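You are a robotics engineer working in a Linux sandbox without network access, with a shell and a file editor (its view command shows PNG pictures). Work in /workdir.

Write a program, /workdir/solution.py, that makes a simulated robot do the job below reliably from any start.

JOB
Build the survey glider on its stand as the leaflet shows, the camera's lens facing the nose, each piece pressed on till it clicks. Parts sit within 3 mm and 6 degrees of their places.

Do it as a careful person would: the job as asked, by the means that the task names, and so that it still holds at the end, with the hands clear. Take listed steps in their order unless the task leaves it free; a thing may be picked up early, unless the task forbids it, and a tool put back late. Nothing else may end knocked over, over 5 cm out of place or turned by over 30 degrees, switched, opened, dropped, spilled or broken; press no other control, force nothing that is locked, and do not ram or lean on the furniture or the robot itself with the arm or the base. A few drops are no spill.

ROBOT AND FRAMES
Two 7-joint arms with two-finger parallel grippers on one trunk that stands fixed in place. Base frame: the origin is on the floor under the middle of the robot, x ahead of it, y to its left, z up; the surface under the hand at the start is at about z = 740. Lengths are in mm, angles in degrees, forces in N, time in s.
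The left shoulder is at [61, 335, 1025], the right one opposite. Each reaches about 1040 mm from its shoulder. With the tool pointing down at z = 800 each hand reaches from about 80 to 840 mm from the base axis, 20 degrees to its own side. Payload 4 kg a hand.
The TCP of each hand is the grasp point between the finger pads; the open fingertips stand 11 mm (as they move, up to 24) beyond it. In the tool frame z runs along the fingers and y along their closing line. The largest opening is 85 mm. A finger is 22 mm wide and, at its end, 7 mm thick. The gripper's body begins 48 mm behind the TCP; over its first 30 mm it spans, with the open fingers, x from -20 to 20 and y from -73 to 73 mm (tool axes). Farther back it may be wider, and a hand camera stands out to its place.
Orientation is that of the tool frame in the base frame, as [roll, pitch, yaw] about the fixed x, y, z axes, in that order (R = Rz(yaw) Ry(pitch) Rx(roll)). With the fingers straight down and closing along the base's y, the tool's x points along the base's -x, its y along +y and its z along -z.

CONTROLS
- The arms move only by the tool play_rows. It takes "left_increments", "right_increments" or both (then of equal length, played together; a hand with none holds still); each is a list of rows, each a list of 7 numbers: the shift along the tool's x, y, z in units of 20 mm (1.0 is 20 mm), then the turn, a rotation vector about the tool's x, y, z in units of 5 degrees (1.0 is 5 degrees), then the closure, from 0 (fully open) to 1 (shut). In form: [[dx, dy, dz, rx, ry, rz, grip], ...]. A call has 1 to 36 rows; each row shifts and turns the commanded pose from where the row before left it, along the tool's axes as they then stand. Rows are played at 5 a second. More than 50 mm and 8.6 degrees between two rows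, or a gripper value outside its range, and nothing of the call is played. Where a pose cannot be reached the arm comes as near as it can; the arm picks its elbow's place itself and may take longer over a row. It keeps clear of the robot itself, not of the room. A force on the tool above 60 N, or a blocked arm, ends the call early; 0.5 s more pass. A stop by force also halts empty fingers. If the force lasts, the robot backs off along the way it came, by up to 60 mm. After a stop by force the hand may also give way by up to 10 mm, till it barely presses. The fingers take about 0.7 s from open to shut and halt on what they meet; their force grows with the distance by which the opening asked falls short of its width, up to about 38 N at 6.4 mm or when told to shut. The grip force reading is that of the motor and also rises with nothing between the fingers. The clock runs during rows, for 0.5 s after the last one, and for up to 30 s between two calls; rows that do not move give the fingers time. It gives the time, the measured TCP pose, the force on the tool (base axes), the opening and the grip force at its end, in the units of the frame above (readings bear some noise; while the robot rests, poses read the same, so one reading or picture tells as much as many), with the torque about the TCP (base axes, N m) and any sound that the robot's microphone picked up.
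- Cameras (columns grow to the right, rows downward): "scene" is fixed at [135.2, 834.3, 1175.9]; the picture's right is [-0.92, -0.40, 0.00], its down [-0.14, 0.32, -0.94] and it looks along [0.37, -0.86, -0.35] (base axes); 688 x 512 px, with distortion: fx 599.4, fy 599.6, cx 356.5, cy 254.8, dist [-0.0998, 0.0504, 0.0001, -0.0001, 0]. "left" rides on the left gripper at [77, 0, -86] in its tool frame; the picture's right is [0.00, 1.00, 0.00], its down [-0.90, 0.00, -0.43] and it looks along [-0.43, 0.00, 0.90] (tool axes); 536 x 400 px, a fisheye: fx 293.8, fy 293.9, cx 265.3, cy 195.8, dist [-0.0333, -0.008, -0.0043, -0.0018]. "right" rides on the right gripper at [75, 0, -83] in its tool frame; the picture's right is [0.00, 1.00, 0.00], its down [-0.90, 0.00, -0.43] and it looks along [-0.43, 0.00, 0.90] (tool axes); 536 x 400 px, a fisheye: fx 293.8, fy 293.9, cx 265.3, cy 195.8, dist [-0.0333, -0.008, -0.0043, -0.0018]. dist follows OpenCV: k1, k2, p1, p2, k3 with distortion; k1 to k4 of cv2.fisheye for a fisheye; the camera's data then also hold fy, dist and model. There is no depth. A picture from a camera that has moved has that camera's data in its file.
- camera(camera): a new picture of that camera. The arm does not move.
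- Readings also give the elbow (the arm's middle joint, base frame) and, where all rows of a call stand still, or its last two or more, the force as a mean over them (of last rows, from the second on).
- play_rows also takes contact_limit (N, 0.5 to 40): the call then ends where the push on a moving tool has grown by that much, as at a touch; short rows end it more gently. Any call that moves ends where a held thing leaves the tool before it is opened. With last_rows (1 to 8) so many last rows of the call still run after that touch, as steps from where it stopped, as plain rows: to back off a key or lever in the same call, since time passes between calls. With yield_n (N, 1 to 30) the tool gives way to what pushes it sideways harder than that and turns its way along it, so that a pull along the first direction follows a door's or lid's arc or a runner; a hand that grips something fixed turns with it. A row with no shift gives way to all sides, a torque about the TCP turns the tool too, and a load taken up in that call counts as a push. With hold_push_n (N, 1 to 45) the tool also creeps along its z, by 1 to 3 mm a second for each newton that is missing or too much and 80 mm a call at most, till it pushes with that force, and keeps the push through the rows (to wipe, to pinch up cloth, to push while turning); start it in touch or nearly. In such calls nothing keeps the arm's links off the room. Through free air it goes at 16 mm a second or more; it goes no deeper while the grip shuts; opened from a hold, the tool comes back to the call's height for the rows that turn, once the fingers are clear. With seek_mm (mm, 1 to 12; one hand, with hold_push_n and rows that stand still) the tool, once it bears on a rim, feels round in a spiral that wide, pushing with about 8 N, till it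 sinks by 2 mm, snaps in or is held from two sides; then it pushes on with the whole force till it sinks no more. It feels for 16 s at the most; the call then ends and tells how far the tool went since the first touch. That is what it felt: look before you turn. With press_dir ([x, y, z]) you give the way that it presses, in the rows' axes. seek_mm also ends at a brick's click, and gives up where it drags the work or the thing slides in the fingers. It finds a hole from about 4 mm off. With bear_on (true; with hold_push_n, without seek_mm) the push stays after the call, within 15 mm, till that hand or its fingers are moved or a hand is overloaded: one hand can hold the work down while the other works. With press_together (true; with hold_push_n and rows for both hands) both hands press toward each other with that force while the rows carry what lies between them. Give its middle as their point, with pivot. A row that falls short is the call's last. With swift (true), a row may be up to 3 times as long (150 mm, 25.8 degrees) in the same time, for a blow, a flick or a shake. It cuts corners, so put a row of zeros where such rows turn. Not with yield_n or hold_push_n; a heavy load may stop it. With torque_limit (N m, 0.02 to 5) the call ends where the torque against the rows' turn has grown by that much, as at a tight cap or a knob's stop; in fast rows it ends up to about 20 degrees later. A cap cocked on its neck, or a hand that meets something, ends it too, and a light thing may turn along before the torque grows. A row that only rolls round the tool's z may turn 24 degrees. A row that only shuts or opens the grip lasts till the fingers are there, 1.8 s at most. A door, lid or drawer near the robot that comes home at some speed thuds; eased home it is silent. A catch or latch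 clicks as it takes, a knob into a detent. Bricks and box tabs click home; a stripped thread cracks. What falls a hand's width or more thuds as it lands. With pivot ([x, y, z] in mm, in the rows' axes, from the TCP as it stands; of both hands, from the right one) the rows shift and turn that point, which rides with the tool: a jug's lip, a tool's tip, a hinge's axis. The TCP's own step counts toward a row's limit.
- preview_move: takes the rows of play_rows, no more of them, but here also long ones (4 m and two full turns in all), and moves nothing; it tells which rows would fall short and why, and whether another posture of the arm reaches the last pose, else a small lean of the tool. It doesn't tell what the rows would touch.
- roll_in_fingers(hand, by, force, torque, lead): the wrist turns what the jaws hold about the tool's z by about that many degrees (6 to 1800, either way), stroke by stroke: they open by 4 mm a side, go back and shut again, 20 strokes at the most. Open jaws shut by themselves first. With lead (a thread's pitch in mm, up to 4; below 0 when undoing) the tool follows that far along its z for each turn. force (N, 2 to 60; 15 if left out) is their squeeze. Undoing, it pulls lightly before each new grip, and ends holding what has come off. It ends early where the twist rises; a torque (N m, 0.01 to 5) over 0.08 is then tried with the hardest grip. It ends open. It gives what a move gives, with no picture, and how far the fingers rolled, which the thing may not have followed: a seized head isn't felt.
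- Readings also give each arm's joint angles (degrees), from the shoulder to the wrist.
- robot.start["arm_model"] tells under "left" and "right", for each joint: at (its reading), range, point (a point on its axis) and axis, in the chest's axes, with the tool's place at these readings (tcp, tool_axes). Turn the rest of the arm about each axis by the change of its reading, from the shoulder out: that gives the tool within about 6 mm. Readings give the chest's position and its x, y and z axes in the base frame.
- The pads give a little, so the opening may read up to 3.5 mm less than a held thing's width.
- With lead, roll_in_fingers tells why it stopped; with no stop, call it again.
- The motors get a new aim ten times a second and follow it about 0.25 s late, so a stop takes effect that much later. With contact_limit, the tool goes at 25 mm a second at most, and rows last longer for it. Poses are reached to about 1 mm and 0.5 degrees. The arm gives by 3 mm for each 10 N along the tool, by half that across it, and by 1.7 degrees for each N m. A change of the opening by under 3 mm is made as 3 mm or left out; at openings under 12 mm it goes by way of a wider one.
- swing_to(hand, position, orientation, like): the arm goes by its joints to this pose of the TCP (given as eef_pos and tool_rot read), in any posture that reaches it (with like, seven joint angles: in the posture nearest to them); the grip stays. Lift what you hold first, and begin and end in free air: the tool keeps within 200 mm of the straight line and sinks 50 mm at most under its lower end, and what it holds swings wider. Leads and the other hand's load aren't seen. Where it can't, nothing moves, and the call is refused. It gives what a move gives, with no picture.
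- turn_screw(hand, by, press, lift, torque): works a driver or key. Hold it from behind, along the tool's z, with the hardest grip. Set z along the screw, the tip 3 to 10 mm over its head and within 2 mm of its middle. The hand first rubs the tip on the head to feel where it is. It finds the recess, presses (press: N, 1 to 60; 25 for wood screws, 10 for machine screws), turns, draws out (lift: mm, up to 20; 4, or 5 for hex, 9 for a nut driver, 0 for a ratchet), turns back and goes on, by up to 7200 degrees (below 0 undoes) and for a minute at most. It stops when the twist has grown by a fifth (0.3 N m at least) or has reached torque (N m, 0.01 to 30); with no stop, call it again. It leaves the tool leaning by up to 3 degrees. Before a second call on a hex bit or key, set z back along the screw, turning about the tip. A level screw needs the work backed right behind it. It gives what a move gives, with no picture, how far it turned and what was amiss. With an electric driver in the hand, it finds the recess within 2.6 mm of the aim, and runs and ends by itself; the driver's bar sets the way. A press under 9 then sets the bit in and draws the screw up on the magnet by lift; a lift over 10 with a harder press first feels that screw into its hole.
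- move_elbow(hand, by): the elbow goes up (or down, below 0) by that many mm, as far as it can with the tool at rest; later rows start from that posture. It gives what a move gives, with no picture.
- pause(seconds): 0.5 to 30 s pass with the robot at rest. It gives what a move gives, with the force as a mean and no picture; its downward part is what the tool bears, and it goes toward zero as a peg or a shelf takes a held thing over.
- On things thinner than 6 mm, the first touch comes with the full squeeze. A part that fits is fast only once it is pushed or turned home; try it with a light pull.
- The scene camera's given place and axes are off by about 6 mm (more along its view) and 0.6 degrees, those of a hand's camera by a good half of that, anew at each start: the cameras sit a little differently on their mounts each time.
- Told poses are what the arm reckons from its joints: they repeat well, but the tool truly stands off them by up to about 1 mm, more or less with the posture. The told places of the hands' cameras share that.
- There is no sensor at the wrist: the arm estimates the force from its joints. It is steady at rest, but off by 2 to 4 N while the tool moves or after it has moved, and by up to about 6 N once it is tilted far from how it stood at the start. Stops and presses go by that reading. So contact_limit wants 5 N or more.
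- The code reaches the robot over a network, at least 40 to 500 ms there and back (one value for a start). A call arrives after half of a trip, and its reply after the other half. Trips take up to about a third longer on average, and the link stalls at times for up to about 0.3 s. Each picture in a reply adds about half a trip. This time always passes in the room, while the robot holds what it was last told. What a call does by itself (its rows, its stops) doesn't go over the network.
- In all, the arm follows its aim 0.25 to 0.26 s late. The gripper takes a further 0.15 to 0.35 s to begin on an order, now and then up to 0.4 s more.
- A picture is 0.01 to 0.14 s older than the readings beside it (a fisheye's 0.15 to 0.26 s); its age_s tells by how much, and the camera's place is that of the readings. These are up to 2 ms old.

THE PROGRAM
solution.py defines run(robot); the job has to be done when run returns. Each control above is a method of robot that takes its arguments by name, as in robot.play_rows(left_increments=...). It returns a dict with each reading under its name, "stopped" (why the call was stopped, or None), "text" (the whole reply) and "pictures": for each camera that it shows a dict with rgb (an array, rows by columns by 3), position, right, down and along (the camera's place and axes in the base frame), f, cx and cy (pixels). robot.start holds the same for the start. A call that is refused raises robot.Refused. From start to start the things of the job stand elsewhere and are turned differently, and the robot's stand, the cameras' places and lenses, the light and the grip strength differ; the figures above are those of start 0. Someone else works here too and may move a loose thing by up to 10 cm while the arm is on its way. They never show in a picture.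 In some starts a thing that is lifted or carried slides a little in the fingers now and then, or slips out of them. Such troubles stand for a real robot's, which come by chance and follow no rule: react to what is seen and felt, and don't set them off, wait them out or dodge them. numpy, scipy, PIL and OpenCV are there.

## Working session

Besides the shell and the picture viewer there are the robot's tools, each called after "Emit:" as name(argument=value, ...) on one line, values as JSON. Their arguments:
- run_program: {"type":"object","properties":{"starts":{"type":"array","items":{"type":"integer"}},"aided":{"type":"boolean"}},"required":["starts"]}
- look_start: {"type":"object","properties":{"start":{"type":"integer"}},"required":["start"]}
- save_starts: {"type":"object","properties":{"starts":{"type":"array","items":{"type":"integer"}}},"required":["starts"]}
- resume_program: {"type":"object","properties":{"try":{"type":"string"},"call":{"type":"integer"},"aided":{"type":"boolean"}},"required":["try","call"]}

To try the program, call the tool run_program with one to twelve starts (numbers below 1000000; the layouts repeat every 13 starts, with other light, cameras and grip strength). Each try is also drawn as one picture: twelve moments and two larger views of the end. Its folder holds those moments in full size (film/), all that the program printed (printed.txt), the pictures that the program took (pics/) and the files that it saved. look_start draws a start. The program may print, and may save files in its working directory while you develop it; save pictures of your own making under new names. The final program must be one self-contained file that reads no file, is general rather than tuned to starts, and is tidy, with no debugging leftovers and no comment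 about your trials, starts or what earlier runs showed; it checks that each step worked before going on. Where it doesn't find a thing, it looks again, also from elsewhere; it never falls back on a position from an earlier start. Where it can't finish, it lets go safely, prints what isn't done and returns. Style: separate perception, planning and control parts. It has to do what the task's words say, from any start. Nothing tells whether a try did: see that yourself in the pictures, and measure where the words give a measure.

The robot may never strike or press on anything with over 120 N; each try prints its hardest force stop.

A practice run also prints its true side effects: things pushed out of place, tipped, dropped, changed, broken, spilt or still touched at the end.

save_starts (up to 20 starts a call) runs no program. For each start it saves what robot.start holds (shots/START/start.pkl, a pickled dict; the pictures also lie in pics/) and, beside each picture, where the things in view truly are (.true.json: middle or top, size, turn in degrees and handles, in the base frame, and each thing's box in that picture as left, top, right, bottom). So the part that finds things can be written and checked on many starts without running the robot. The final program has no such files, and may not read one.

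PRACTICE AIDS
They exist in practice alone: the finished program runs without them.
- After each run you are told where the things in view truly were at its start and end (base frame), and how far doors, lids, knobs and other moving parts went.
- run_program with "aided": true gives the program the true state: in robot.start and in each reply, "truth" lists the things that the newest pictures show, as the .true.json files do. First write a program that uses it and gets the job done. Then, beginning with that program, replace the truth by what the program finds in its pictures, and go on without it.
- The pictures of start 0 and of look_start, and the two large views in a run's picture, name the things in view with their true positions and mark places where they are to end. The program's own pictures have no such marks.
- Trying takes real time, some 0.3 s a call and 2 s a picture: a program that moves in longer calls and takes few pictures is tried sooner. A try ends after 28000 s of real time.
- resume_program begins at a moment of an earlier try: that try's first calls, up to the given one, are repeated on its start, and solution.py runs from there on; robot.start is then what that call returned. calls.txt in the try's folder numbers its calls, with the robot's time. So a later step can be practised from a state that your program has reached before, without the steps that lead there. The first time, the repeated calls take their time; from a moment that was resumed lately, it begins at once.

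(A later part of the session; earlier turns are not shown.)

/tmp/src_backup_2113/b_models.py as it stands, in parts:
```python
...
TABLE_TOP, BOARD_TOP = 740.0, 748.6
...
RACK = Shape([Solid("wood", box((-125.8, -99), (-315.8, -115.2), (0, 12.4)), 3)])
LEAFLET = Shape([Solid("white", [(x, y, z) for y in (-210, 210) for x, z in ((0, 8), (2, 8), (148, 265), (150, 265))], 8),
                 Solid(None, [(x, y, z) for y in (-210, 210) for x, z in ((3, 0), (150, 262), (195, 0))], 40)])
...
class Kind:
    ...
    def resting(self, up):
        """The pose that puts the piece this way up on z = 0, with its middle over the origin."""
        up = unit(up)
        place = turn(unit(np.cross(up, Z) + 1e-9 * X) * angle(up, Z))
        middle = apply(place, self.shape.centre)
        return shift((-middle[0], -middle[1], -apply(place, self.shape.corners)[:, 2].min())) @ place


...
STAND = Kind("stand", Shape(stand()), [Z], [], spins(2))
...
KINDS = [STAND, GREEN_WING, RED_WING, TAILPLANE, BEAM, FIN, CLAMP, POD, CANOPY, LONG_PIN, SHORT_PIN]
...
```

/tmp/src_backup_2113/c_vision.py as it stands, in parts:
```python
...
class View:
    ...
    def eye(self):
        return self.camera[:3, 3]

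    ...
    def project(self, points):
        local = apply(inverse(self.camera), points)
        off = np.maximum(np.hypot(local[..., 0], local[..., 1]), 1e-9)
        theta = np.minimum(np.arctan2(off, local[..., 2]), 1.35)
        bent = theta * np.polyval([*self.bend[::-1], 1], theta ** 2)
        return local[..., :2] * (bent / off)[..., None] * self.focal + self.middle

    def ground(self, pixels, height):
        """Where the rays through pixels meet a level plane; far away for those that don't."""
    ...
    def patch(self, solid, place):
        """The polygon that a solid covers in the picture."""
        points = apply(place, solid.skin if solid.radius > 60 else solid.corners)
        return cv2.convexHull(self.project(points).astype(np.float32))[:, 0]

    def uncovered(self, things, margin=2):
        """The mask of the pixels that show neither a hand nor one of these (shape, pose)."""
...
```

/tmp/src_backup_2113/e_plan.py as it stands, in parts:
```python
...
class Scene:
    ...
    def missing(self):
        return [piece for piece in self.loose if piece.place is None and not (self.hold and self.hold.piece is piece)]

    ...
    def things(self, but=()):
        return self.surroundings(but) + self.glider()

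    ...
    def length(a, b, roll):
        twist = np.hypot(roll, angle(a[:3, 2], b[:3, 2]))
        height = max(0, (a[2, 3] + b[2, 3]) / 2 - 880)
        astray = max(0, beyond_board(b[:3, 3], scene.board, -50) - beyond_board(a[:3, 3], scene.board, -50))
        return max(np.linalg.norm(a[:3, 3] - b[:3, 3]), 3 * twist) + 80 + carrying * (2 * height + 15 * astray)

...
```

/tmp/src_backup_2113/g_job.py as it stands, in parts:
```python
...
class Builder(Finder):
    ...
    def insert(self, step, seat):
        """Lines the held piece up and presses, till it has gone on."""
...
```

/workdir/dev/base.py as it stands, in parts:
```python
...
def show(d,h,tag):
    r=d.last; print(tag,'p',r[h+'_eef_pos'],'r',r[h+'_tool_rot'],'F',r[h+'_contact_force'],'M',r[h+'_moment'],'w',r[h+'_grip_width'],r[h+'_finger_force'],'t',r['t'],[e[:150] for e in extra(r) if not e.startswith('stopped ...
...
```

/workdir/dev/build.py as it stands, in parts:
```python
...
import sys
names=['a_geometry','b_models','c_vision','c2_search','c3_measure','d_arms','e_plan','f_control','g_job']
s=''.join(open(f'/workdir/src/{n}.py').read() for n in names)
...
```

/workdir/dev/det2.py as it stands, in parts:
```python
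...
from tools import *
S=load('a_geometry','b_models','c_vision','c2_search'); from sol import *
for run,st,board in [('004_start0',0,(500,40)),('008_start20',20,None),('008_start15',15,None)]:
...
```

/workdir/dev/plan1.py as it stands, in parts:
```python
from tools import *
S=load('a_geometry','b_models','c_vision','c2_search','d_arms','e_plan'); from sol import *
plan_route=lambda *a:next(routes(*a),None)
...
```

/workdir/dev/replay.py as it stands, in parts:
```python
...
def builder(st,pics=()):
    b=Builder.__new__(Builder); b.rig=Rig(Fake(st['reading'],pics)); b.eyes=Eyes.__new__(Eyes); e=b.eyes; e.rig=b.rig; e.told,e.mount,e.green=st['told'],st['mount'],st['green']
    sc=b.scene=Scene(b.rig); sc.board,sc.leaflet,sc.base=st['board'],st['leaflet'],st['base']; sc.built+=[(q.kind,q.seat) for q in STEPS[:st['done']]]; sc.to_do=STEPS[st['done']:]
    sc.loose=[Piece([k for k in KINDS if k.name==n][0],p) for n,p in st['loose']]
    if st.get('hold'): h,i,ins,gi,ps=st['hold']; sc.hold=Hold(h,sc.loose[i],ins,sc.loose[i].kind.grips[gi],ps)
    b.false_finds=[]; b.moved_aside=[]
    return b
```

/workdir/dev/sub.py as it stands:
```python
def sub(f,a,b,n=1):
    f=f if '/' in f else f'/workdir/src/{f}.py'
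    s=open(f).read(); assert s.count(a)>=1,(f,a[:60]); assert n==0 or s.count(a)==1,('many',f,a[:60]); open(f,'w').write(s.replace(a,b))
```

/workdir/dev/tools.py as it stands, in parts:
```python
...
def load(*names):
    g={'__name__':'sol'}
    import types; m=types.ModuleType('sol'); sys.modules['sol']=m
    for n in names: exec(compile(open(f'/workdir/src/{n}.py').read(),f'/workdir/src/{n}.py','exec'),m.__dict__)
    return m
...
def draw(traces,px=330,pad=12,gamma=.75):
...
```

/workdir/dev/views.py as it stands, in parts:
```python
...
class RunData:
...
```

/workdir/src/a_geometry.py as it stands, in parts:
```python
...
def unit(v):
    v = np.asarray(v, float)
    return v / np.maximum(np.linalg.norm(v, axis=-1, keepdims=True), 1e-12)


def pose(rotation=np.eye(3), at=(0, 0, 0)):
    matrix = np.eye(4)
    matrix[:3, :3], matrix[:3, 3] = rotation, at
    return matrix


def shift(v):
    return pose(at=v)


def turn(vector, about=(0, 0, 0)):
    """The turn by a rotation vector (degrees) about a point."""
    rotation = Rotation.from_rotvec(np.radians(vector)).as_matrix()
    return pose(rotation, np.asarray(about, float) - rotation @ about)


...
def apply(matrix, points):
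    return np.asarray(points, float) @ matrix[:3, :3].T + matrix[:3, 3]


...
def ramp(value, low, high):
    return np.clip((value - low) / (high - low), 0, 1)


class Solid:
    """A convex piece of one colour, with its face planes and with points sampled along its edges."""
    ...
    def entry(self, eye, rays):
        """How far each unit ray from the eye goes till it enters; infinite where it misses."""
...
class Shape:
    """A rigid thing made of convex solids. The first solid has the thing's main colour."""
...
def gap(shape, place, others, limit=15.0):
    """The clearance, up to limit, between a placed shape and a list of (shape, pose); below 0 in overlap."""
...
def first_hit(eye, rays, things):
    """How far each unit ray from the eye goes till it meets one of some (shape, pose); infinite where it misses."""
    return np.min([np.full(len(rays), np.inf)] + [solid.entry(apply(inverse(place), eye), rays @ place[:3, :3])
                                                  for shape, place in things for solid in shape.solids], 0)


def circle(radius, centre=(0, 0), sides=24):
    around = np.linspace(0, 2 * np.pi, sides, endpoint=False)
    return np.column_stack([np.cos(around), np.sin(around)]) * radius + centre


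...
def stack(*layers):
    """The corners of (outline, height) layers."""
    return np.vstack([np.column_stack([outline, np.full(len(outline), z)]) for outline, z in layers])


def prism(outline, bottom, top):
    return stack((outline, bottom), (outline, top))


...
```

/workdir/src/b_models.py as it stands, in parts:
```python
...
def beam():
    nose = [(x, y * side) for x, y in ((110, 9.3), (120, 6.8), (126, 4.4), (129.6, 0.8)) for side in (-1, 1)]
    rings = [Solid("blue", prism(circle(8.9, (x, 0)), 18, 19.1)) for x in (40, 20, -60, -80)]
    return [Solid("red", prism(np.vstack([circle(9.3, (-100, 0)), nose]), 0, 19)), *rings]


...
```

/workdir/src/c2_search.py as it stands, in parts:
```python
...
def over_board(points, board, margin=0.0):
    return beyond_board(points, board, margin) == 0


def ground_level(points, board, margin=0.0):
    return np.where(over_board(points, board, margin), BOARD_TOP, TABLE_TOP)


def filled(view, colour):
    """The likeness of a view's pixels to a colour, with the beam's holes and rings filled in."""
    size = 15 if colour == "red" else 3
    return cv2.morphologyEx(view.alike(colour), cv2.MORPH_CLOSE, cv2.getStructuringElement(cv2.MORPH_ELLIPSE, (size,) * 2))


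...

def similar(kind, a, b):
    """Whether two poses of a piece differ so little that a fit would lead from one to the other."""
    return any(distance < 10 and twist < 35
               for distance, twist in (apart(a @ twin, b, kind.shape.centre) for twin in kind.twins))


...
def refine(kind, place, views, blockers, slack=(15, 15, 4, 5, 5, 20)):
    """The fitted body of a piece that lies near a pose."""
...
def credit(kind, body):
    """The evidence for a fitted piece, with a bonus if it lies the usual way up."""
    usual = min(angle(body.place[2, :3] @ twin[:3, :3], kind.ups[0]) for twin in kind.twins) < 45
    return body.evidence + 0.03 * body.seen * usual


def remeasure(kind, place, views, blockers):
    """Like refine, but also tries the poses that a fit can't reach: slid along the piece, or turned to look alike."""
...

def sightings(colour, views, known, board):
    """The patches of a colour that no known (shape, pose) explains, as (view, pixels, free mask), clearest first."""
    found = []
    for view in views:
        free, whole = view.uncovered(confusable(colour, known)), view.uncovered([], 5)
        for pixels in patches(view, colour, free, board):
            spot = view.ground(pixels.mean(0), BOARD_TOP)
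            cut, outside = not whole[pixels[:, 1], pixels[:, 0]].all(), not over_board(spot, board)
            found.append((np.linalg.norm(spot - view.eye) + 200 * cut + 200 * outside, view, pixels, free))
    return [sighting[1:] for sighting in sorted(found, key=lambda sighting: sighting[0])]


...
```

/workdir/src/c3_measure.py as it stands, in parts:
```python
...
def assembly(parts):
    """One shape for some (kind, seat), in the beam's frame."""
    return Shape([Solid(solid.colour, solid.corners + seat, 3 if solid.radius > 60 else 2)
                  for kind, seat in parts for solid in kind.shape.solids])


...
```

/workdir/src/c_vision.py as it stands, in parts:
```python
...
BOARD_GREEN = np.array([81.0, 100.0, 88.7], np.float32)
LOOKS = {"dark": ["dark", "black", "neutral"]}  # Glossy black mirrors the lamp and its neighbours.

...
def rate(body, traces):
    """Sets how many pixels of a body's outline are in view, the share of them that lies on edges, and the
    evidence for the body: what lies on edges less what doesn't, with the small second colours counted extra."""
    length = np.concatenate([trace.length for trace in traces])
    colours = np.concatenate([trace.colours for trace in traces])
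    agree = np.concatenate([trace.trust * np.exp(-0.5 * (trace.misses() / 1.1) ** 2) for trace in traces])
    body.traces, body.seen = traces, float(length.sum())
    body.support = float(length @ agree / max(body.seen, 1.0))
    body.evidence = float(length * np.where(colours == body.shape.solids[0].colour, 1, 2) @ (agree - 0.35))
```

View /workdir/v/a.png

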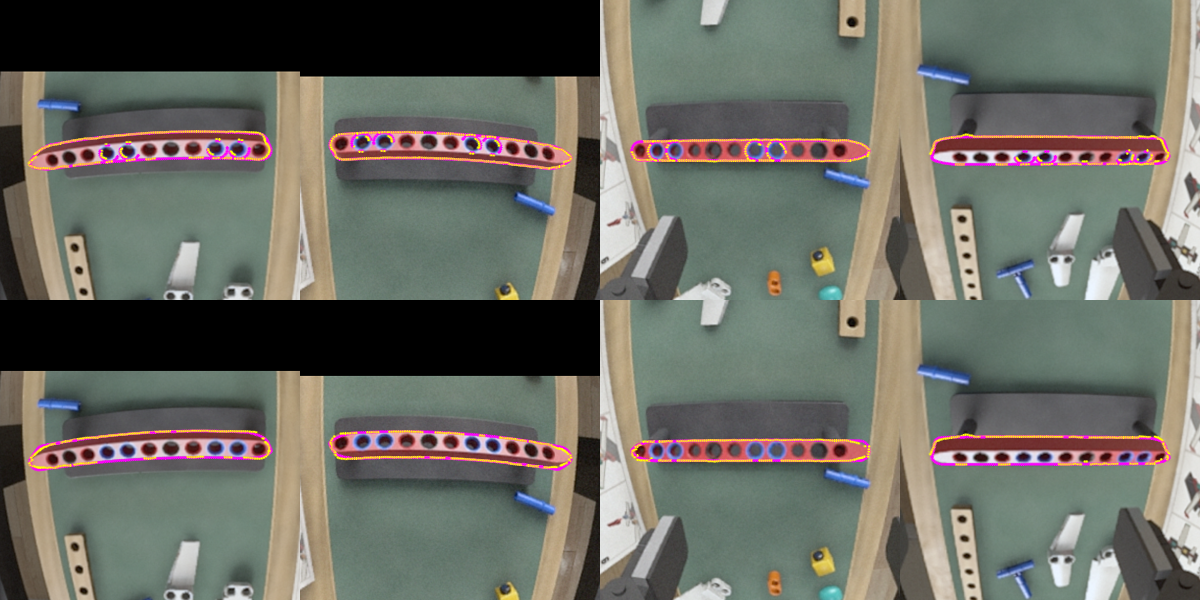

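```bash
cd /workdir; ls runs/022_start9 runs/022_start9/film | grep -v ov_ | head -40; grep -i -A12 'truly\|true' runs/022_start9/*.txt | head -40
```

```text
runs/022_start9:
calls.pkl
calls.txt
film
film.png
log.txt
mishap_1.pkl
mishap_2.pkl
mishap_3.pkl
mishap_4.pkl
mishap_d0.pkl
pics
printed.txt
sights.pkl
solution.py
state_00.pkl

runs/022_start9/film:
00_0s.png
01_28s.png
02_69s.png
03_84s.png
04_103s.png
05_126s.png
06_182s.png
07_215s.png
08_257s.png
09_309s.png
10_412s.png
11_476s.png
runs/022_start9/log.txt:  15.7    swing right True
runs/022_start9/log.txt:  20.0    swing left True
runs/022_start9/log.txt-  49.4   found green-tipped wing [514.3, 257.3, 747.4] [-0.03 -0.    1.  ]
runs/022_start9/log.txt-  49.4   found red-tipped wing [555.3, -202.6, 749.4] [-0.02 -0.    1.  ]
runs/022_start9/log.txt-  49.4   found tailplane [475.9, -209.4, 748.6] [-0.03 -0.    1.  ]
runs/022_start9/log.txt-  49.4   found beam [449.8, 80.6, 752.4] [0.01 0.06 1.  ]
runs/022_start9/log.txt-  49.4   found fin [423.9, 321.2, 761.0] [ 0.03  0.99 -0.13]
runs/022_start9/log.txt-  49.4   found wing clamp [424.3, 238.3, 749.6] [-0.  0.  1.]
runs/022_start9/log.txt-  49.4   found camera pod [353.0, 186.3, 749.8] [-0.04  0.01  1.  ]
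runs/022_start9/log.txt-  49.4   found canopy [329.9, 279.7, 760.4] [ 0.03  1.   -0.02]
runs/022_start9/log.txt-  49.4   found long pin [376.3, -379.4, 757.6] [-0.04  1.   -0.05]
runs/022_start9/log.txt-  49.4   found long pin [302.3, 59.3, 756.0] [0.01 1.   0.  ]
runs/022_start9/log.txt-  49.4   found long pin [381.4, -251.1, 756.6] [-0.06  1.   -0.04]
runs/022_start9/log.txt-  49.4   found long pin [412.1, -249.7, 758.2] [-0.03  1.   -0.07]
```

```bash
cd /workdir/dev; grep -E 'DROP|search' ../runs/022_start7/log.txt; python3 stray1.py 022_start3 d2 299 352; cp ../v/a.png ../v/a1.png;  N=6 python3 stray1.py 022_start7 d4 590 900; cp ../v/a.png ../v/a2.png; python3 stray1.py 022_start4 d0 83 96;  cp ../v/a.png ../v/a3.png; python3 stray1.py 021_start41 1 67 155; python3 -c "
import cv2,numpy as np
cv2.imwrite('../v/a.png',np.vstack([cv2.imread(f'../v/{n}.png')[:300] for n in ('a1','a2','a3','a')]))"
```

```text
  85.4   DROP beam on the stand [-29.8, 7.7, 38.2]
  92.7  search ['beam']
 336.0   DROP long pin in hole 4 [6.0, -6.9, 39.6]
 343.3  search ['long pin']
 557.4   DROP long pin in hole 9 [-80.5, 0.9, 41.2]
 571.0  search ['long pin']
4 views; missing ['long pin']
patch 144 [474.  36. 760.] 3 0.8s
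  0.20 [459.4 -12.4 836.7] [ 0.25  0.17 -0.95] -> 0.65 60 [457.6 -11.1 826.5] [ 0.03  0.02 -1.  ]
  0.17 [462.1  -7.8 837. ] [ 0.31  0.13 -0.94] -> 0.64 59 [457.7  -9.9 826.4] [ 0.03 -0.01 -1.  ]
  0.15 [460.9  -6.1 836.6] [-0.18  0.15  0.97] -> 0.73 70 [457.8  -9.5 826.5] [-0.03  0.    1.  ]
 best 0.75 58 [457.7  -9.5 826.3] [-0.03  0.    1.  ]
patch 127 [476. -56. 760.] 2 0.7s
  0.18 [461.4  -8.8 837.5] [-0.33  0.03 -0.94] -> 0.64 59 [457.9  -8.6 826.6] [-0.05  0.03 -1.  ]
  0.16 [462.  -10.5 837.6] [-0.12  0.32 -0.94] -> 0.63 58 [457.8 -10.2 826.7] [ 0.    0.02 -1.  ]
 best 0.61 56 [457.8  -8.5 826. ] [-0.05  0.03 -1.  ]
6 views; missing ['long pin']
patch 328 [454. -78. 760.] 8 1.1s
  0.56 [457.6 -37.5 843.1] [-0.24  0.44 -0.87] -> 0.49 33 [455.8 -37.3 845.3] [-0.26  0.36 -0.89]
  0.54 [458.2 -38.2 842.8] [ 0.14  0.47 -0.87] -> 0.46 27 [455.9 -37.4 845.4] [ 0.07  0.44 -0.89]
  0.51 [458.3 -38.7 843.2] [-0.43 -0.14  0.89] -> 0.52 42 [455.7 -37.2 845.7] [-0.41 -0.04  0.91]
  0.51 [457.5 -37.5 843.4] [ 0.46 -0.24  0.86] -> 0.52 42 [456.  -37.  844.6] [ 0.42 -0.29  0.86]
  0.47 [455.3 -23.6 843. ] [ 0.15  0.12 -0.98] -> 0.5 34 [455.7 -24.3 842.3] [ 0.15  0.06 -0.99]
  0.46 [455.4 -25.4 843. ] [ 0.16 -0.05 -0.99] -> 0.61 50 [455.4 -27.7 842.5] [ 0.03 -0.14 -0.99]
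  0.44 [455.8 -24.7 846.5] [-0.14  0.09  0.99] -> 0.64 57 [455.4 -27.8 842.3] [-0.1  -0.07  0.99]
  0.43 [455.9 -24.  844.6] [-0.11 -0.07  0.99] -> 0.65 58 [455.5 -28.5 842.4] [ 0.02 -0.12  0.99]
 best 0.66 59 [455.6 -29.3 842.6] [ 0.04 -0.13  0.99]
patch 773 [450.  52. 760.] 8 0.9s
  0.56 [457.7 -37.8 841.7] [-0.3   0.44 -0.85] -> 0.51 38 [456.2 -34.7 841.8] [-0.34  0.51 -0.79]
  0.55 [457.7 -38.  843. ] [ 0.06  0.47 -0.88] -> 0.46 26 [455.7 -37.7 845.7] [ 0.03  0.47 -0.88]
  0.51 [458.4 -38.5 843.5] [-0.45 -0.02  0.89] -> 0.54 44 [455.6 -37.3 845.3] [-0.46  0.02  0.89]
  0.50 [458.1 -37.1 843.2] [0.28 0.42 0.87] -> 0.52 40 [456.  -37.3 844.9] [0.31 0.39 0.87]
  0.48 [455.6 -24.2 844.8] [ 0.17  0.08 -0.98] -> 0.54 42 [455.5 -25.1 842.3] [ 0.13 -0.01 -0.99]
  0.46 [455.2 -24.6 842.9] [ 0.1  -0.12 -0.99] -> 0.63 56 [455.3 -27.6 842.5] [-0.03 -0.12 -0.99]
  0.45 [455.9 -22.7 846.3] [-0.16 -0.    0.99] -> 0.53 41 [455.7 -24.6 842.5] [-0.16 -0.02  0.99]
  0.44 [455.7 -25.  846.2] [-0.09  0.16  0.98] -> 0.65 58 [455.5 -27.6 842.3] [-0.11 -0.03  0.99]
 best 0.65 57 [455.5 -28.  842.2] [-0.11 -0.04  0.99]
2 views; missing ['beam']
patch 4442 [513. -13. 760.] 5 1.0s
  0.55 [528.  -13.7 754.5] [-0.03 -0.22 -0.97] -> 0.79 357 [526.1 -15.6 762.2] [ 0.01 -0.42 -0.91]
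  0.51 [523.1 -13.2 757.2] [-0.04  0.61  0.79] -> 0.68 281 [525.8 -15.6 762.3] [-0.    0.92  0.4 ]
  0.48 [540.5 -15.4 760.8] [ 0.02 -0.1  -1.  ] -> 0.77 338 [532.8 -16.5 762.4] [ 0.    0.06 -1.  ]
  0.43 [567.1 -18.4 765.2] [-0.01  0.26  0.97] -> 0.54 118 [555.8 -17.1 762.5] [0.01 0.42 0.91]
  0.42 [563.9 -20.9 759.1] [-0.01  0.85  0.53] -> 0.55 124 [554.1 -17.  762.5] [0.   0.42 0.91]
 best 0.79 358 [526.1 -15.6 762.2] [ 0.01 -0.42 -0.91]
patch 3545 [517. -16. 760.] 5 1.0s
  0.57 [523.3 -14.4 757.1] [-0.01  0.96  0.28] -> 0.68 281 [525.8 -15.6 762.3] [-0.    0.92  0.4 ]
  0.53 [524.2 -19.2 754.6] [ 0.02 -0.43 -0.9 ] -> 0.79 365 [523.1 -16.1 762.4] [-0.   -0.07 -1.  ]
  0.49 [522.1 -15.7 756.6] [-0.03 -0.99 -0.13] -> 0.75 336 [526.  -16.2 762.2] [-0.01 -1.    0.04]
  0.49 [525.5 -13.8 764.6] [0.06 0.54 0.84] -> 0.69 283 [525.9 -15.6 762.3] [-0.    0.92  0.4 ]
  0.43 [564.6 -18.1 764. ] [-0.01  0.16  0.99] -> 0.56 137 [552.  -17.4 762.6] [-0.   -0.06  1.  ]
 best 0.8 367 [524.8 -16.1 762.4] [-0.   -0.06 -1.  ]
4 views; missing ['beam']
patch 4485 [663.   7. 760.] 6 1.9s
  0.62 [670.2   9.2 769. ] [-0.03  0.12  0.99] -> 0.75 972 [670.4   9.5 769.9] [-0.    0.11  0.99]
  0.59 [680.7   8.7 771.4] [0.01 0.05 1.  ] -> 0.8 1073 [670.6   9.3 769. ] [-0.   -0.02  1.  ]
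  0.52 [700.   10.3 769.6] [-0.03 -1.   -0.04] -> 0.62 429 [703.7   9.2 768.8] [-0.   -1.   -0.02]
  0.51 [730.6   8.4 774.6] [ 0.04 -1.    0.  ] -> 0.61 365 [727.2   9.1 768.7] [-0.01 -1.   -0.02]
  0.50 [705.3   8.9 769.8] [-0.03 -0.03 -1.  ] -> 0.65 488 [704.6   9.2 768.7] [-0.    0.03 -1.  ]
  0.49 [674.9   8.4 769.4] [ 0.    0.01 -1.  ] -> 0.78 710 [666.5   9.3 768.8] [ 0.   -0.03 -1.  ]
 best 0.8 1080 [670.5   9.3 769. ] [-0.   -0.02  1.  ]
patch 4559 [662.  12. 760.] 6 1.9s
  0.63 [679.1   8.3 771. ] [-0.02  0.13  0.99] -> 0.75 973 [670.4   9.5 769.9] [-0.    0.11  0.99]
  0.60 [673.7  10.3 775.2] [ 0.06 -1.    0.05] -> 0.76 785 [670.    9.3 768.8] [-0.   -1.   -0.02]
  0.52 [705.1   9.4 770. ] [-0.   -0.12 -0.99] -> 0.62 426 [705.3   9.5 770. ] [-0.   -0.12 -0.99]
  0.52 [725.6   9.1 769.9] [-0.01  0.14  0.99] -> 0.47 82 [724.6   9.4 770.1] [-0.01  0.12  0.99]
  0.51 [703.5   6.9 777.2] [0.06 0.15 0.99] -> 0.49 156 [705.    9.5 770.2] [-0.    0.12  0.99]
  0.50 [723.6  10.  771.1] [ 0.   -0.21 -0.98] -> 0.59 356 [724.5   9.4 770. ] [-0.01 -0.12 -0.99]
 best 0.75 972 [670.4   9.5 769.9] [-0.    0.11  0.99]
```

View /workdir/v/a.png

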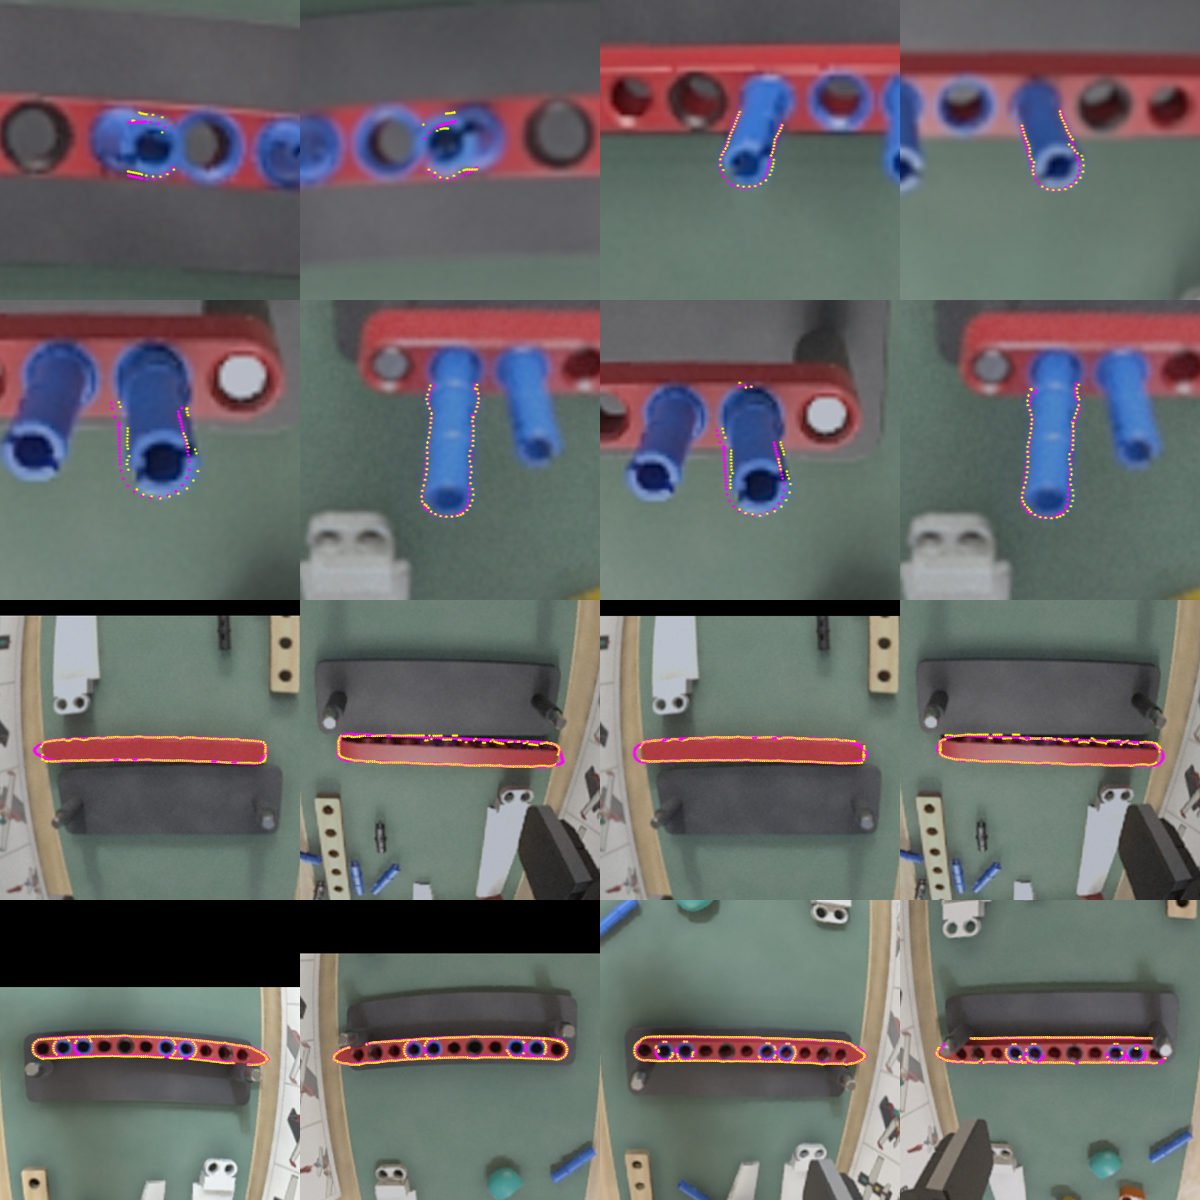

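```bash
cd /workdir; python3 - <<'EOF'
import sys; sys.path.insert(0,'dev')
from sub import sub
s=open('src/c2_search.py').read()
a=s.index('def filled(')
s=s[:a]+'''def disc(size):
    return cv2.getStructuringElement(cv2.MORPH_ELLIPSE, (size, size))


class ColourMap:
    """Where a view shows a colour, with the beam's holes and rings filled in.

    free masks the pixels in which a piece of that colour would show against the known things.
    """

    def __init__(self, view, colour, known):
        self.view = view
        self.alike = cv2.morphologyEx(view.alike(colour), cv2.MORPH_CLOSE, disc(15 if colour == "red" else 3))
        self.free = view.uncovered([(part, place) for shape, place in known for part in self.merging(shape, colour)])
        foot = self.free & ~view.uncovered([(shape, place) for shape, place in known if shape is STAND.shape])
        if colour == "dark" and foot.any():  # On the stand's dark foot, only what is darker still counts.
            light = np.log(cv2.GaussianBlur(view.rgb, (0, 0), 0.8).max(-1))
            self.alike[foot] = cv2.morphologyEx(ramp(np.median(light[foot]) - light, 0.2, 0.6), cv2.MORPH_CLOSE,
                                                disc(7))[foot]

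    @staticmethod
    def merging(shape, colour):
        """The parts of a shape against which a piece of this colour would not show."""
        if shape is LEAFLET or colour == "dark" and shape is not RACK:
            return [Shape(shape.solids[1:]) if shape is STAND.shape else shape]
        return [Shape([solid]) for solid in shape.solids if solid.colour == colour]

    def patches(self, board):
        """Each patch of the colour on or near the board, as (how unclear it is, pixels)."""
        view, whole = self.view, self.view.uncovered([], 5)
        mask = cv2.morphologyEx(((self.alike > 0.5) & self.free).astype(np.uint8), cv2.MORPH_OPEN, np.ones((3, 3)))
        _, labels, stats, _ = cv2.connectedComponentsWithStats(mask)
        for label in np.nonzero(stats[1:, cv2.CC_STAT_AREA] >= 40)[0] + 1:
            pixels = np.argwhere(labels == label)[:, ::-1]
            points = view.ground(pixels, BOARD_TOP + 8)
            pixels = pixels[over_board(points, board @ shift(X * 60), 160) & (unit(view.eye - points)[:, 2] > 0.6)]
            if len(pixels) >= 40:
                spot, cut = view.ground(pixels.mean(0), BOARD_TOP), not whole[pixels[:, 1], pixels[:, 0]].all()
                yield np.linalg.norm(spot - view.eye) + 200 * cut + 200 * (not over_board(spot, board)), pixels


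def stencil_of(view, shape, place, zoom):
    """A picture of a shape, positive on it and negative just around it; also the pixel of that picture's corner."""
    polygons = [view.patch(solid, place) * zoom for solid in shape.solids]
    corner = np.floor(np.vstack(polygons).min(0)) - 3
    size = (np.ceil(np.vstack(polygons).max(0)) + 4 - corner).astype(int)
    covered = np.zeros(size[::-1], np.uint8)
    for polygon in polygons:
        cv2.fillConvexPoly(covered, ((polygon - corner) * 8).round().astype(np.int32), 1, shift=3)
    rim = cv2.dilate(covered, np.ones((5, 5), np.uint8)) - covered
    return (covered - 0.7 * rim).astype(np.float32), corner


def lying_guesses(kind, pixels, source, board):
    """Poses in which a piece that lies on the board or the table would cover a patch of a colour map; best first."""
    view = source.view
    level = float(ground_level(view.ground(pixels.mean(0), BOARD_TOP + 8), board))
    spot = view.ground(pixels.mean(0), level + 8)
    size = kind.shape.radius * view.focal[0] / np.linalg.norm(spot - view.eye)
    if not 0.08 * size ** 2 < len(pixels) < 14 * size ** 2:
        return []
    zoom = min(1.0, 30 / size)
    low, high = (pixels.min(0) - 2 * size - 12) * zoom, (pixels.max(0) + 2 * size + 12) * zoom
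    picture = cv2.warpAffine(cv2.GaussianBlur((source.alike - 0.5) * source.free, (0, 0), 0.4 / zoom),
                             np.column_stack([zoom * np.eye(2), -low]), tuple(np.ceil(high - low).astype(int)))
    found = []
    for rank, up in enumerate(kind.ups):
        tried = []
        for yaw in np.linspace(0, 360, 4 * int(np.clip(kind.shape.radius / 5, 6, 18)), endpoint=False):
            place = shift((*spot[:2], level)) @ turn(Z * yaw) @ kind.resting(up)
            stencil, corner = stencil_of(view, kind.shape, place, zoom)
            if (np.array(stencil.shape) <= picture.shape).all():
                _, score, _, at = cv2.minMaxLoc(cv2.matchTemplate(picture, stencil, cv2.TM_CCORR))
                middle = apply(place, kind.shape.centre)
                moved = view.ground(view.project(middle) + (at + low - corner) / zoom, middle[2])
                tried.append((2 * score / np.abs(stencil).sum(), shift(moved - middle) @ place))
        found += [(score - 0.03 * (rank > 0), place) for score, place in distinct(kind, tried, 2 if rank else 4, 0.3)]
    found.sort(key=lambda entry: -entry[0])
    return [place for score, place in found if score > found[0][0] - 0.15]


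def carve(points, maps, known):
    """How far (-2 to 1) some colour maps agree that points lie in a piece of their colour; 0 where none can tell."""
    grid, total, weight = points.reshape(-1, *points.shape[-2:]), 0.0, 1.0
    for each in maps:
        pixels, sight = each.view.project(grid).astype(np.float32), (grid - each.view.eye).reshape(-1, 3)
        free, alike = (cv2.remap(picture.astype(np.float32), pixels, None, cv2.INTER_LINEAR).ravel()
                       for picture in (each.free, each.alike))
        free *= first_hit(each.view.eye, unit(sight), known) > np.linalg.norm(sight, axis=1)
        total, weight = total + free * (3 * ramp(alike, 0.15, 0.6) - 2), weight + free
    return np.where(points[..., 2] < TABLE_TOP, -2.0, (total / weight).reshape(points.shape[:-1]))


def stray_guesses(kind, pixels, source, maps, known):
    """Poses, at any height and tilt, in which a piece would be on a patch of one colour map and on its colour in all.

    A hundred random poses are each improved by trial and error; the best of them come first.
    """
    sweep = np.array([source.view.ground(pixels[::len(pixels) // 40], height) for height in range(744, 890, 3)])
    agreed = carve(sweep, maps, known) > 0.55
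    if agreed.any(0).mean() < 0.4:
        return []
    cloud, reach, cell = sweep[agreed], 1.3 * kind.shape.radius, np.clip(kind.shape.radius / 16, 2, 4)
    low = np.maximum(np.percentile(cloud, 10, axis=0) - reach, (-np.inf, -np.inf, TABLE_TOP - 8))
    high = np.minimum(np.percentile(cloud, 90, axis=0) + reach, (np.inf, np.inf, 900))
    room = carve(np.stack(np.meshgrid(*map(np.arange, low, high, [cell] * 3), indexing="ij"), -1), maps, known)
    random = np.random.default_rng(0)
    points = random.choice(np.vstack([solid.skin + 2 * unit(solid.centre - solid.skin) for solid in kind.shape.solids
                                      if solid.colour == kind.colour]), 90) - kind.shape.centre
    levers = [np.linalg.norm(np.cross(points, axis), axis=1).max() for axis in (X, Y, Z)]
    turns = Rotation.random(12000, random)
    middles = random.choice(cloud, len(turns)) - turns.apply(random.choice(points, len(turns)))
    for spread in (12, 8, 6, 5, 4, 3, 2, 1.5, 1, 0):
        cells = (turns.as_matrix() @ points.T + (middles - low)[..., None]).swapaxes(0, 1) / cell
        scores = map_coordinates(gaussian_filter(room, spread / 3 / cell), cells, order=1, cval=-2).mean(1)
        best = scores.reshape(100, -1).argmax(1) + np.arange(0, len(scores), len(scores) // 100)
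        found = [(scores[i], pose(turns[i].as_matrix(), middles[i]) @ shift(-kind.shape.centre)) for i in best]
        noise = random.normal(0, spread, (4000, 6)) * random.random((4000, 1))
        turns = turns[best.repeat(40)] * Rotation.from_rotvec(noise[:, :3] / levers)
        middles = middles[best.repeat(40)] + noise[:, 3:]
    return [place for _, place in distinct(kind, found, 6, max(0.1, scores.max() - 0.15))]


def distinct(kind, scored, count, least):
    """The best few of some (score, pose) that score more than least, leaving out near repeats."""
    kept = []
    for score, place in sorted(scored, key=lambda entry: -entry[0]):
        if score > least and len(kept) < count and not any(similar(kind, place, p) for _, p in kept):
            kept.append((score, place))
    return kept


'''+s[s.index('def similar('):s.index('def sightings(')]+'''def explain(pixels, source, maps, known, board):
    """The (kind, body) that fits a patch best: lying on the ground or else, given enough views, anywhere. Or None."""
    views, kinds = [each.view for each in maps], [kind for kind in KINDS if kind.colour == source.colour]
    tried = [(kind, refine(kind, place, views, known)) for kind in kinds
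             for place in lying_guesses(kind, pixels, source, board)]
    tried = [(kind, remeasure(kind, body.place, views, known))
             for kind, body in heapq.nlargest(1, tried, key=lambda entry: credit(*entry)) if body.support > 0.3]
    if len(views) > 2 and not any(body.support > 0.7 for _, body in tried):
        strays = [(kind, refine(kind, place, views, known, (8, 8, 8, 15, 15, 15))) for kind in kinds
                  for place in stray_guesses(kind, pixels, source, maps, known)]
        tried += [(kind, remeasure(kind, body.place, views, known))
                  for kind, body in heapq.nlargest(3, strays, key=lambda entry: credit(*entry)) if body.support > 0.45]
    return max(tried, key=lambda entry: credit(*entry), default=None)


def discover(wanted, views, known, board):
    """Finds pieces of one colour beside the known (shape, pose); wanted lists a kind for each piece.

    Gives (kind, body): first the sure finds, then doubtful ones that don't overlap these.
    """
    wanted, known, sure, doubtful, tried_spots = list(wanted), list(known), [], [], []
    maps = [ColourMap(view, wanted[0].colour, known) for view in views]
    patches = [(*patch, source) for source in maps for patch in source.patches(board)]
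    for _, pixels, source in sorted(patches, key=lambda patch: patch[0]):
        while wanted and len(pixels := pixels[source.free[pixels[:, 1], pixels[:, 0]]]) >= 40:
            spot = source.view.ground(pixels.mean(0), BOARD_TOP + 8)
            if sum(np.linalg.norm(spot - tried_spot) < 15 for tried_spot in tried_spots) >= 2:
                break
            tried_spots.append(spot)
            kind, body = explain(pixels, source, maps, known, board) or (None, None)
            if kind not in wanted:
                break
            if body.support < (0.62 if over_board(body.place[:3, 3], board, 20) else 0.7):
                doubtful += [(kind, body)] * (body.support > 0.42)
                break
            sure.append((kind, body))
            wanted.remove(kind)
            known.append((kind.shape, body.place))
            for each in maps:
                each.free &= each.view.uncovered(known[-1:])
    for kind, body in sorted(doubtful, key=lambda entry: -entry[1].evidence):
        if kind in wanted and gap(kind.shape, body.place, [(k.shape, b.place) for k, b in sure]) > -3:
            sure.append((kind, body))
            wanted.remove(kind)
    return sure
'''
s=s.replace("        self.view = view\n        self.alike","        self.view, self.colour = view, colour\n        self.alike")
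open('src/c2_search.py','w').write(s)
sub('b_models','''    return [Solid("red", prism(np.vstack([circle(9.3, (-100, 0)), nose]), 0, 19)), *rings]''','''    holes = [Solid("dark", prism(circle(7.2, (x, 0), 12), -0.1, 0.5)) for x in range(-80, 81, 20)]
    return [Solid("red", prism(np.vstack([circle(9.3, (-100, 0)), nose]), 0, 19)), *rings, *holes]''')
EOF
cat > dev/find1.py <<'EOF'
"""find1.py RUN mishapN t0 t1: identify offline in the search views"""
import sys
from views import *
R=RunData(sys.argv[1]); st=pickle.load(open(R.d+f'/mishap_{sys.argv[2]}.pkl','rb')); b=builder(st); sc=b.scene
sc.hold=None
ns=[n for n in sorted(R.pics) if float(sys.argv[3])<R.times.get(n,1e9)<float(sys.argv[4])]; V=[R.view(n) for n in ns]; print(len(V),'views; missing',[p.kind.name for p in sc.missing()])
kinds=[p.kind for p in sc.missing()]; ims=[]
for i in range(2,min(len(V),int(os.environ.get('N',5)))+1):
    t=time.time(); r=discover(kinds,V[max(0,i-5):i],sc.things(),sc.board)
    print(i,[(k.name,round(q.support,2),round(q.seen),apply(q.place,k.shape.centre).round(1).tolist(),q.place[2,:3].round(2).tolist()) for k,q in r],f'{time.time()-t:.1f}s')
for k,q in r: ims+=[draw([t],300,30) for t in q.traces]
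if ims and not os.environ.get('RAW'): grid(ims,'/workdir/v/a.png',4)
else: grid([np.clip(v.rgb,0,255).astype(np.uint8)[:,:,::-1] for v in V[:6]],'/workdir/v/a.png',3)
EOF
cd dev; for a in "022_start9 d0 98 170" "022_start3 d2 299 352" "022_start7 d4 571 900" "022_start4 d0 83 96" "022_start0 d0 72 84" "022_start7 d0 92 104" "021_start41 1 67 155"; do echo $a; python3 find1.py $a; done
```

```text
022_start9 d0 98 170
5 views; missing ['beam']
2 [] 3.3s
3 [('beam', 0.64, 2536, [447.6, -14.3, 817.8], [0.01, 0.33, -0.94])] 13.4s
4 [('beam', 0.68, 3457, [448.0, -14.2, 819.1], [0.0, 0.44, -0.9])] 7.9s
5 [('beam', 0.68, 3457, [448.0, -14.2, 819.1], [0.0, 0.44, -0.9])] 7.6s
022_start3 d2 299 352
9 views; missing ['long pin']
2 [] 0.3s
3 [('long pin', 0.72, 164, [458.1, -8.3, 822.6], [-0.03, -0.02, -1.0])] 1.5s
4 [('long pin', 0.65, 200, [458.0, -8.5, 823.0], [-0.03, -0.01, -1.0])] 1.4s
5 [('long pin', 0.65, 200, [458.0, -8.5, 823.0], [-0.03, -0.01, -1.0])] 1.5s
022_start7 d4 571 900
18 views; missing ['long pin']
2 [('long pin', 0.51, 61, [464.0, -12.8, 777.8], [0.03, -0.01, -1.0])] 0.5s
3 [('long pin', 0.81, 199, [456.9, -28.0, 838.8], [0.1, -0.04, 0.99])] 1.4s
4 [('long pin', 0.8, 253, [456.8, -28.1, 839.4], [-0.11, -0.03, 0.99])] 1.8s
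5 [('long pin', 0.8, 252, [456.9, -28.1, 839.3], [-0.01, -0.12, 0.99])] 1.8s
022_start4 d0 83 96
2 views; missing ['beam']
2 [('beam', 0.66, 1075, [526.1, -16.1, 762.2], [-0.01, -1.0, 0.04])] 1.5s
022_start0 d0 72 84
2 views; missing ['beam']
2 [('beam', 0.68, 1060, [511.2, -13.3, 758.1], [0.01, 1.0, 0.04])] 1.6s
022_start7 d0 92 104
2 views; missing ['beam']
2 [('beam', 0.69, 1474, [406.6, -95.7, 763.5], [-0.05, 0.07, -1.0])] 1.7s
021_start41 1 67 155
16 views; missing ['beam']
2 [('beam', 0.65, 1463, [669.0, 9.0, 768.6], [0.0, 0.04, -1.0])] 1.7s
3 [('beam', 0.8, 1558, [670.2, 9.0, 769.1], [-0.0, -0.03, 1.0])] 2.2s
4 [('beam', 0.8, 2122, [670.5, 9.3, 768.9], [-0.0, -0.02, 1.0])] 2.7s
5 [('beam', 0.8, 2122, [670.5, 9.3, 768.9], [-0.0, -0.02, 1.0])] 2.8s
```

```bash
cd /workdir; python3 - <<'EOF'
import sys; sys.path.insert(0,'dev')
from sub import sub
sub('b_models','''    holes = [Solid("dark", prism(circle(7.2, (x, 0), 12), -0.1, 0.5)) for x in range(-80, 81, 20)]
''','''    holes = [Solid("hole", prism(circle(6.8, (x, 0), 12), z, z + 0.4), 4) for x in (-40, -20, 0, 60, 80) for z in (0, 18.7)]
''')
sub('c_vision','''LOOKS = {"dark": ["dark", "black", "neutral"]}  # Glossy black mirrors the lamp and its neighbours.''',
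'''LOOKS = {"dark": ["dark", "black", "neutral"],  # Glossy black mirrors the lamp and its neighbours.
         "hole": ["black", "neutral", "board"]}''')
sub('c_vision','''    body.traces, body.seen = traces, float(length.sum())
    body.support = float(length @ agree / max(body.seen, 1.0))
''','''    solid = colours != "hole"
    body.traces, body.seen = traces, float(length[solid].sum())
    body.support = float(length[solid] @ agree[solid] / max(body.seen, 1.0))
''')
sub('c3_measure','''for kind, seat in parts for solid in kind.shape.solids])''','''for kind, seat in parts for solid in kind.shape.solids if solid.colour != "hole"])''')
EOF
cd dev; for a in "022_start9 d0 98 170"  "022_start4 d0 83 96" "022_start0 d0 72 84" "022_start7 d0 92 104" "021_start41 1 67 155"; do echo $a; python3 find1.py $a; done; cat det2.py | head -50
```

```text
022_start9 d0 98 170
5 views; missing ['beam']
2 [] 3.5s
3 [('beam', 0.67, 1507, [448.1, -14.2, 819.3], [0.0, -0.45, -0.89])] 6.7s
4 [('beam', 0.68, 2509, [448.3, -14.3, 819.4], [0.0, -0.44, 0.9])] 7.0s
5 [('beam', 0.68, 2509, [448.3, -14.3, 819.4], [0.0, -0.44, 0.9])] 7.5s
022_start4 d0 83 96
2 views; missing ['beam']
2 [('beam', 0.75, 929, [526.0, -16.2, 762.2], [0.0, 1.0, 0.04])] 1.4s
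022_start0 d0 72 84
2 views; missing ['beam']
2 [('beam', 0.76, 919, [511.1, -13.1, 757.8], [-0.0, 1.0, -0.04])] 1.5s
022_start7 d0 92 104
2 views; missing ['beam']
2 [('beam', 0.78, 821, [406.5, -95.8, 763.6], [-0.05, 0.08, -1.0])] 1.4s
021_start41 1 67 155
16 views; missing ['beam']
2 [('beam', 0.79, 1007, [670.0, 9.2, 768.8], [-0.0, 0.01, 1.0])] 1.5s
3 [('beam', 0.8, 1557, [670.0, 9.0, 769.0], [-0.0, -0.03, 1.0])] 2.1s
4 [('beam', 0.79, 2115, [670.2, 9.3, 768.8], [-0.0, -0.02, 1.0])] 2.6s
5 [('beam', 0.79, 2115, [670.2, 9.3, 768.8], [-0.0, -0.02, 1.0])] 2.6s
# detection on the close-up runs, to seed the bundle adjustment
from tools import *
S=load('a_geometry','b_models','c_vision','c2_search'); from sol import *
for run,st,board in [('004_start0',0,(500,40)),('008_start20',20,None),('008_start15',15,None)]:
    A=pickle.load(open(f'runs/{run}/shots.pkl','rb')); views=make_views(S,A); T=truth(st)
    t=[t for t in T if 'board' in t['name'] or t['name']=='stand'][-1]; board=shift((*t['centre'][:2],BOARD_TOP))@turn(Z*(t['yaw']+90))
    known=[(RACK,board),(LEAFLET,board@shift((180,0,-8.6)))]; res=[]
    for k in KINDS:
        for t in [t for t in T if t['name']==k.name]:
            c=np.array(t['centre']); vs=sorted([v for v in views if v.shows(v.project(c),30) and v.uncovered([])[tuple(v.project(c).astype(int)[::-1])]],key=lambda v:np.linalg.norm(v.eye-c))[:4]
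            if not vs: continue
            B=[]
            for up in (k.ups[:1] if t['tilt']<45 and k.ups[0] is Z else [Z] if t['tilt']<45 else [u for u in k.ups if abs(u[2])<.5]):
                for yaw in (range(0,360,90) if t['tilt']<45 else range(0,360,20)):
                    p=turn(Z*(yaw+t['yaw']))@k.resting(up); p=shift(c-apply(p,k.shape.centre))@p
                    b=Body(k.shape,p,(3,3,2,3,3,15)); fit([b],vs[:2],reaches=(8,3)); B.append(b)
            b=max(B,key=lambda b:b.evidence); fit([b],vs,reaches=(6,3,2))
            print(run,k.name,(apply(b.place,k.shape.centre)-c).round(1),round(b.support,2))
            if b.support>.35: res.append((k.name,b.place,t))
    pickle.dump((board,res),open(f'v/seed_{run}.pkl','wb'))
```

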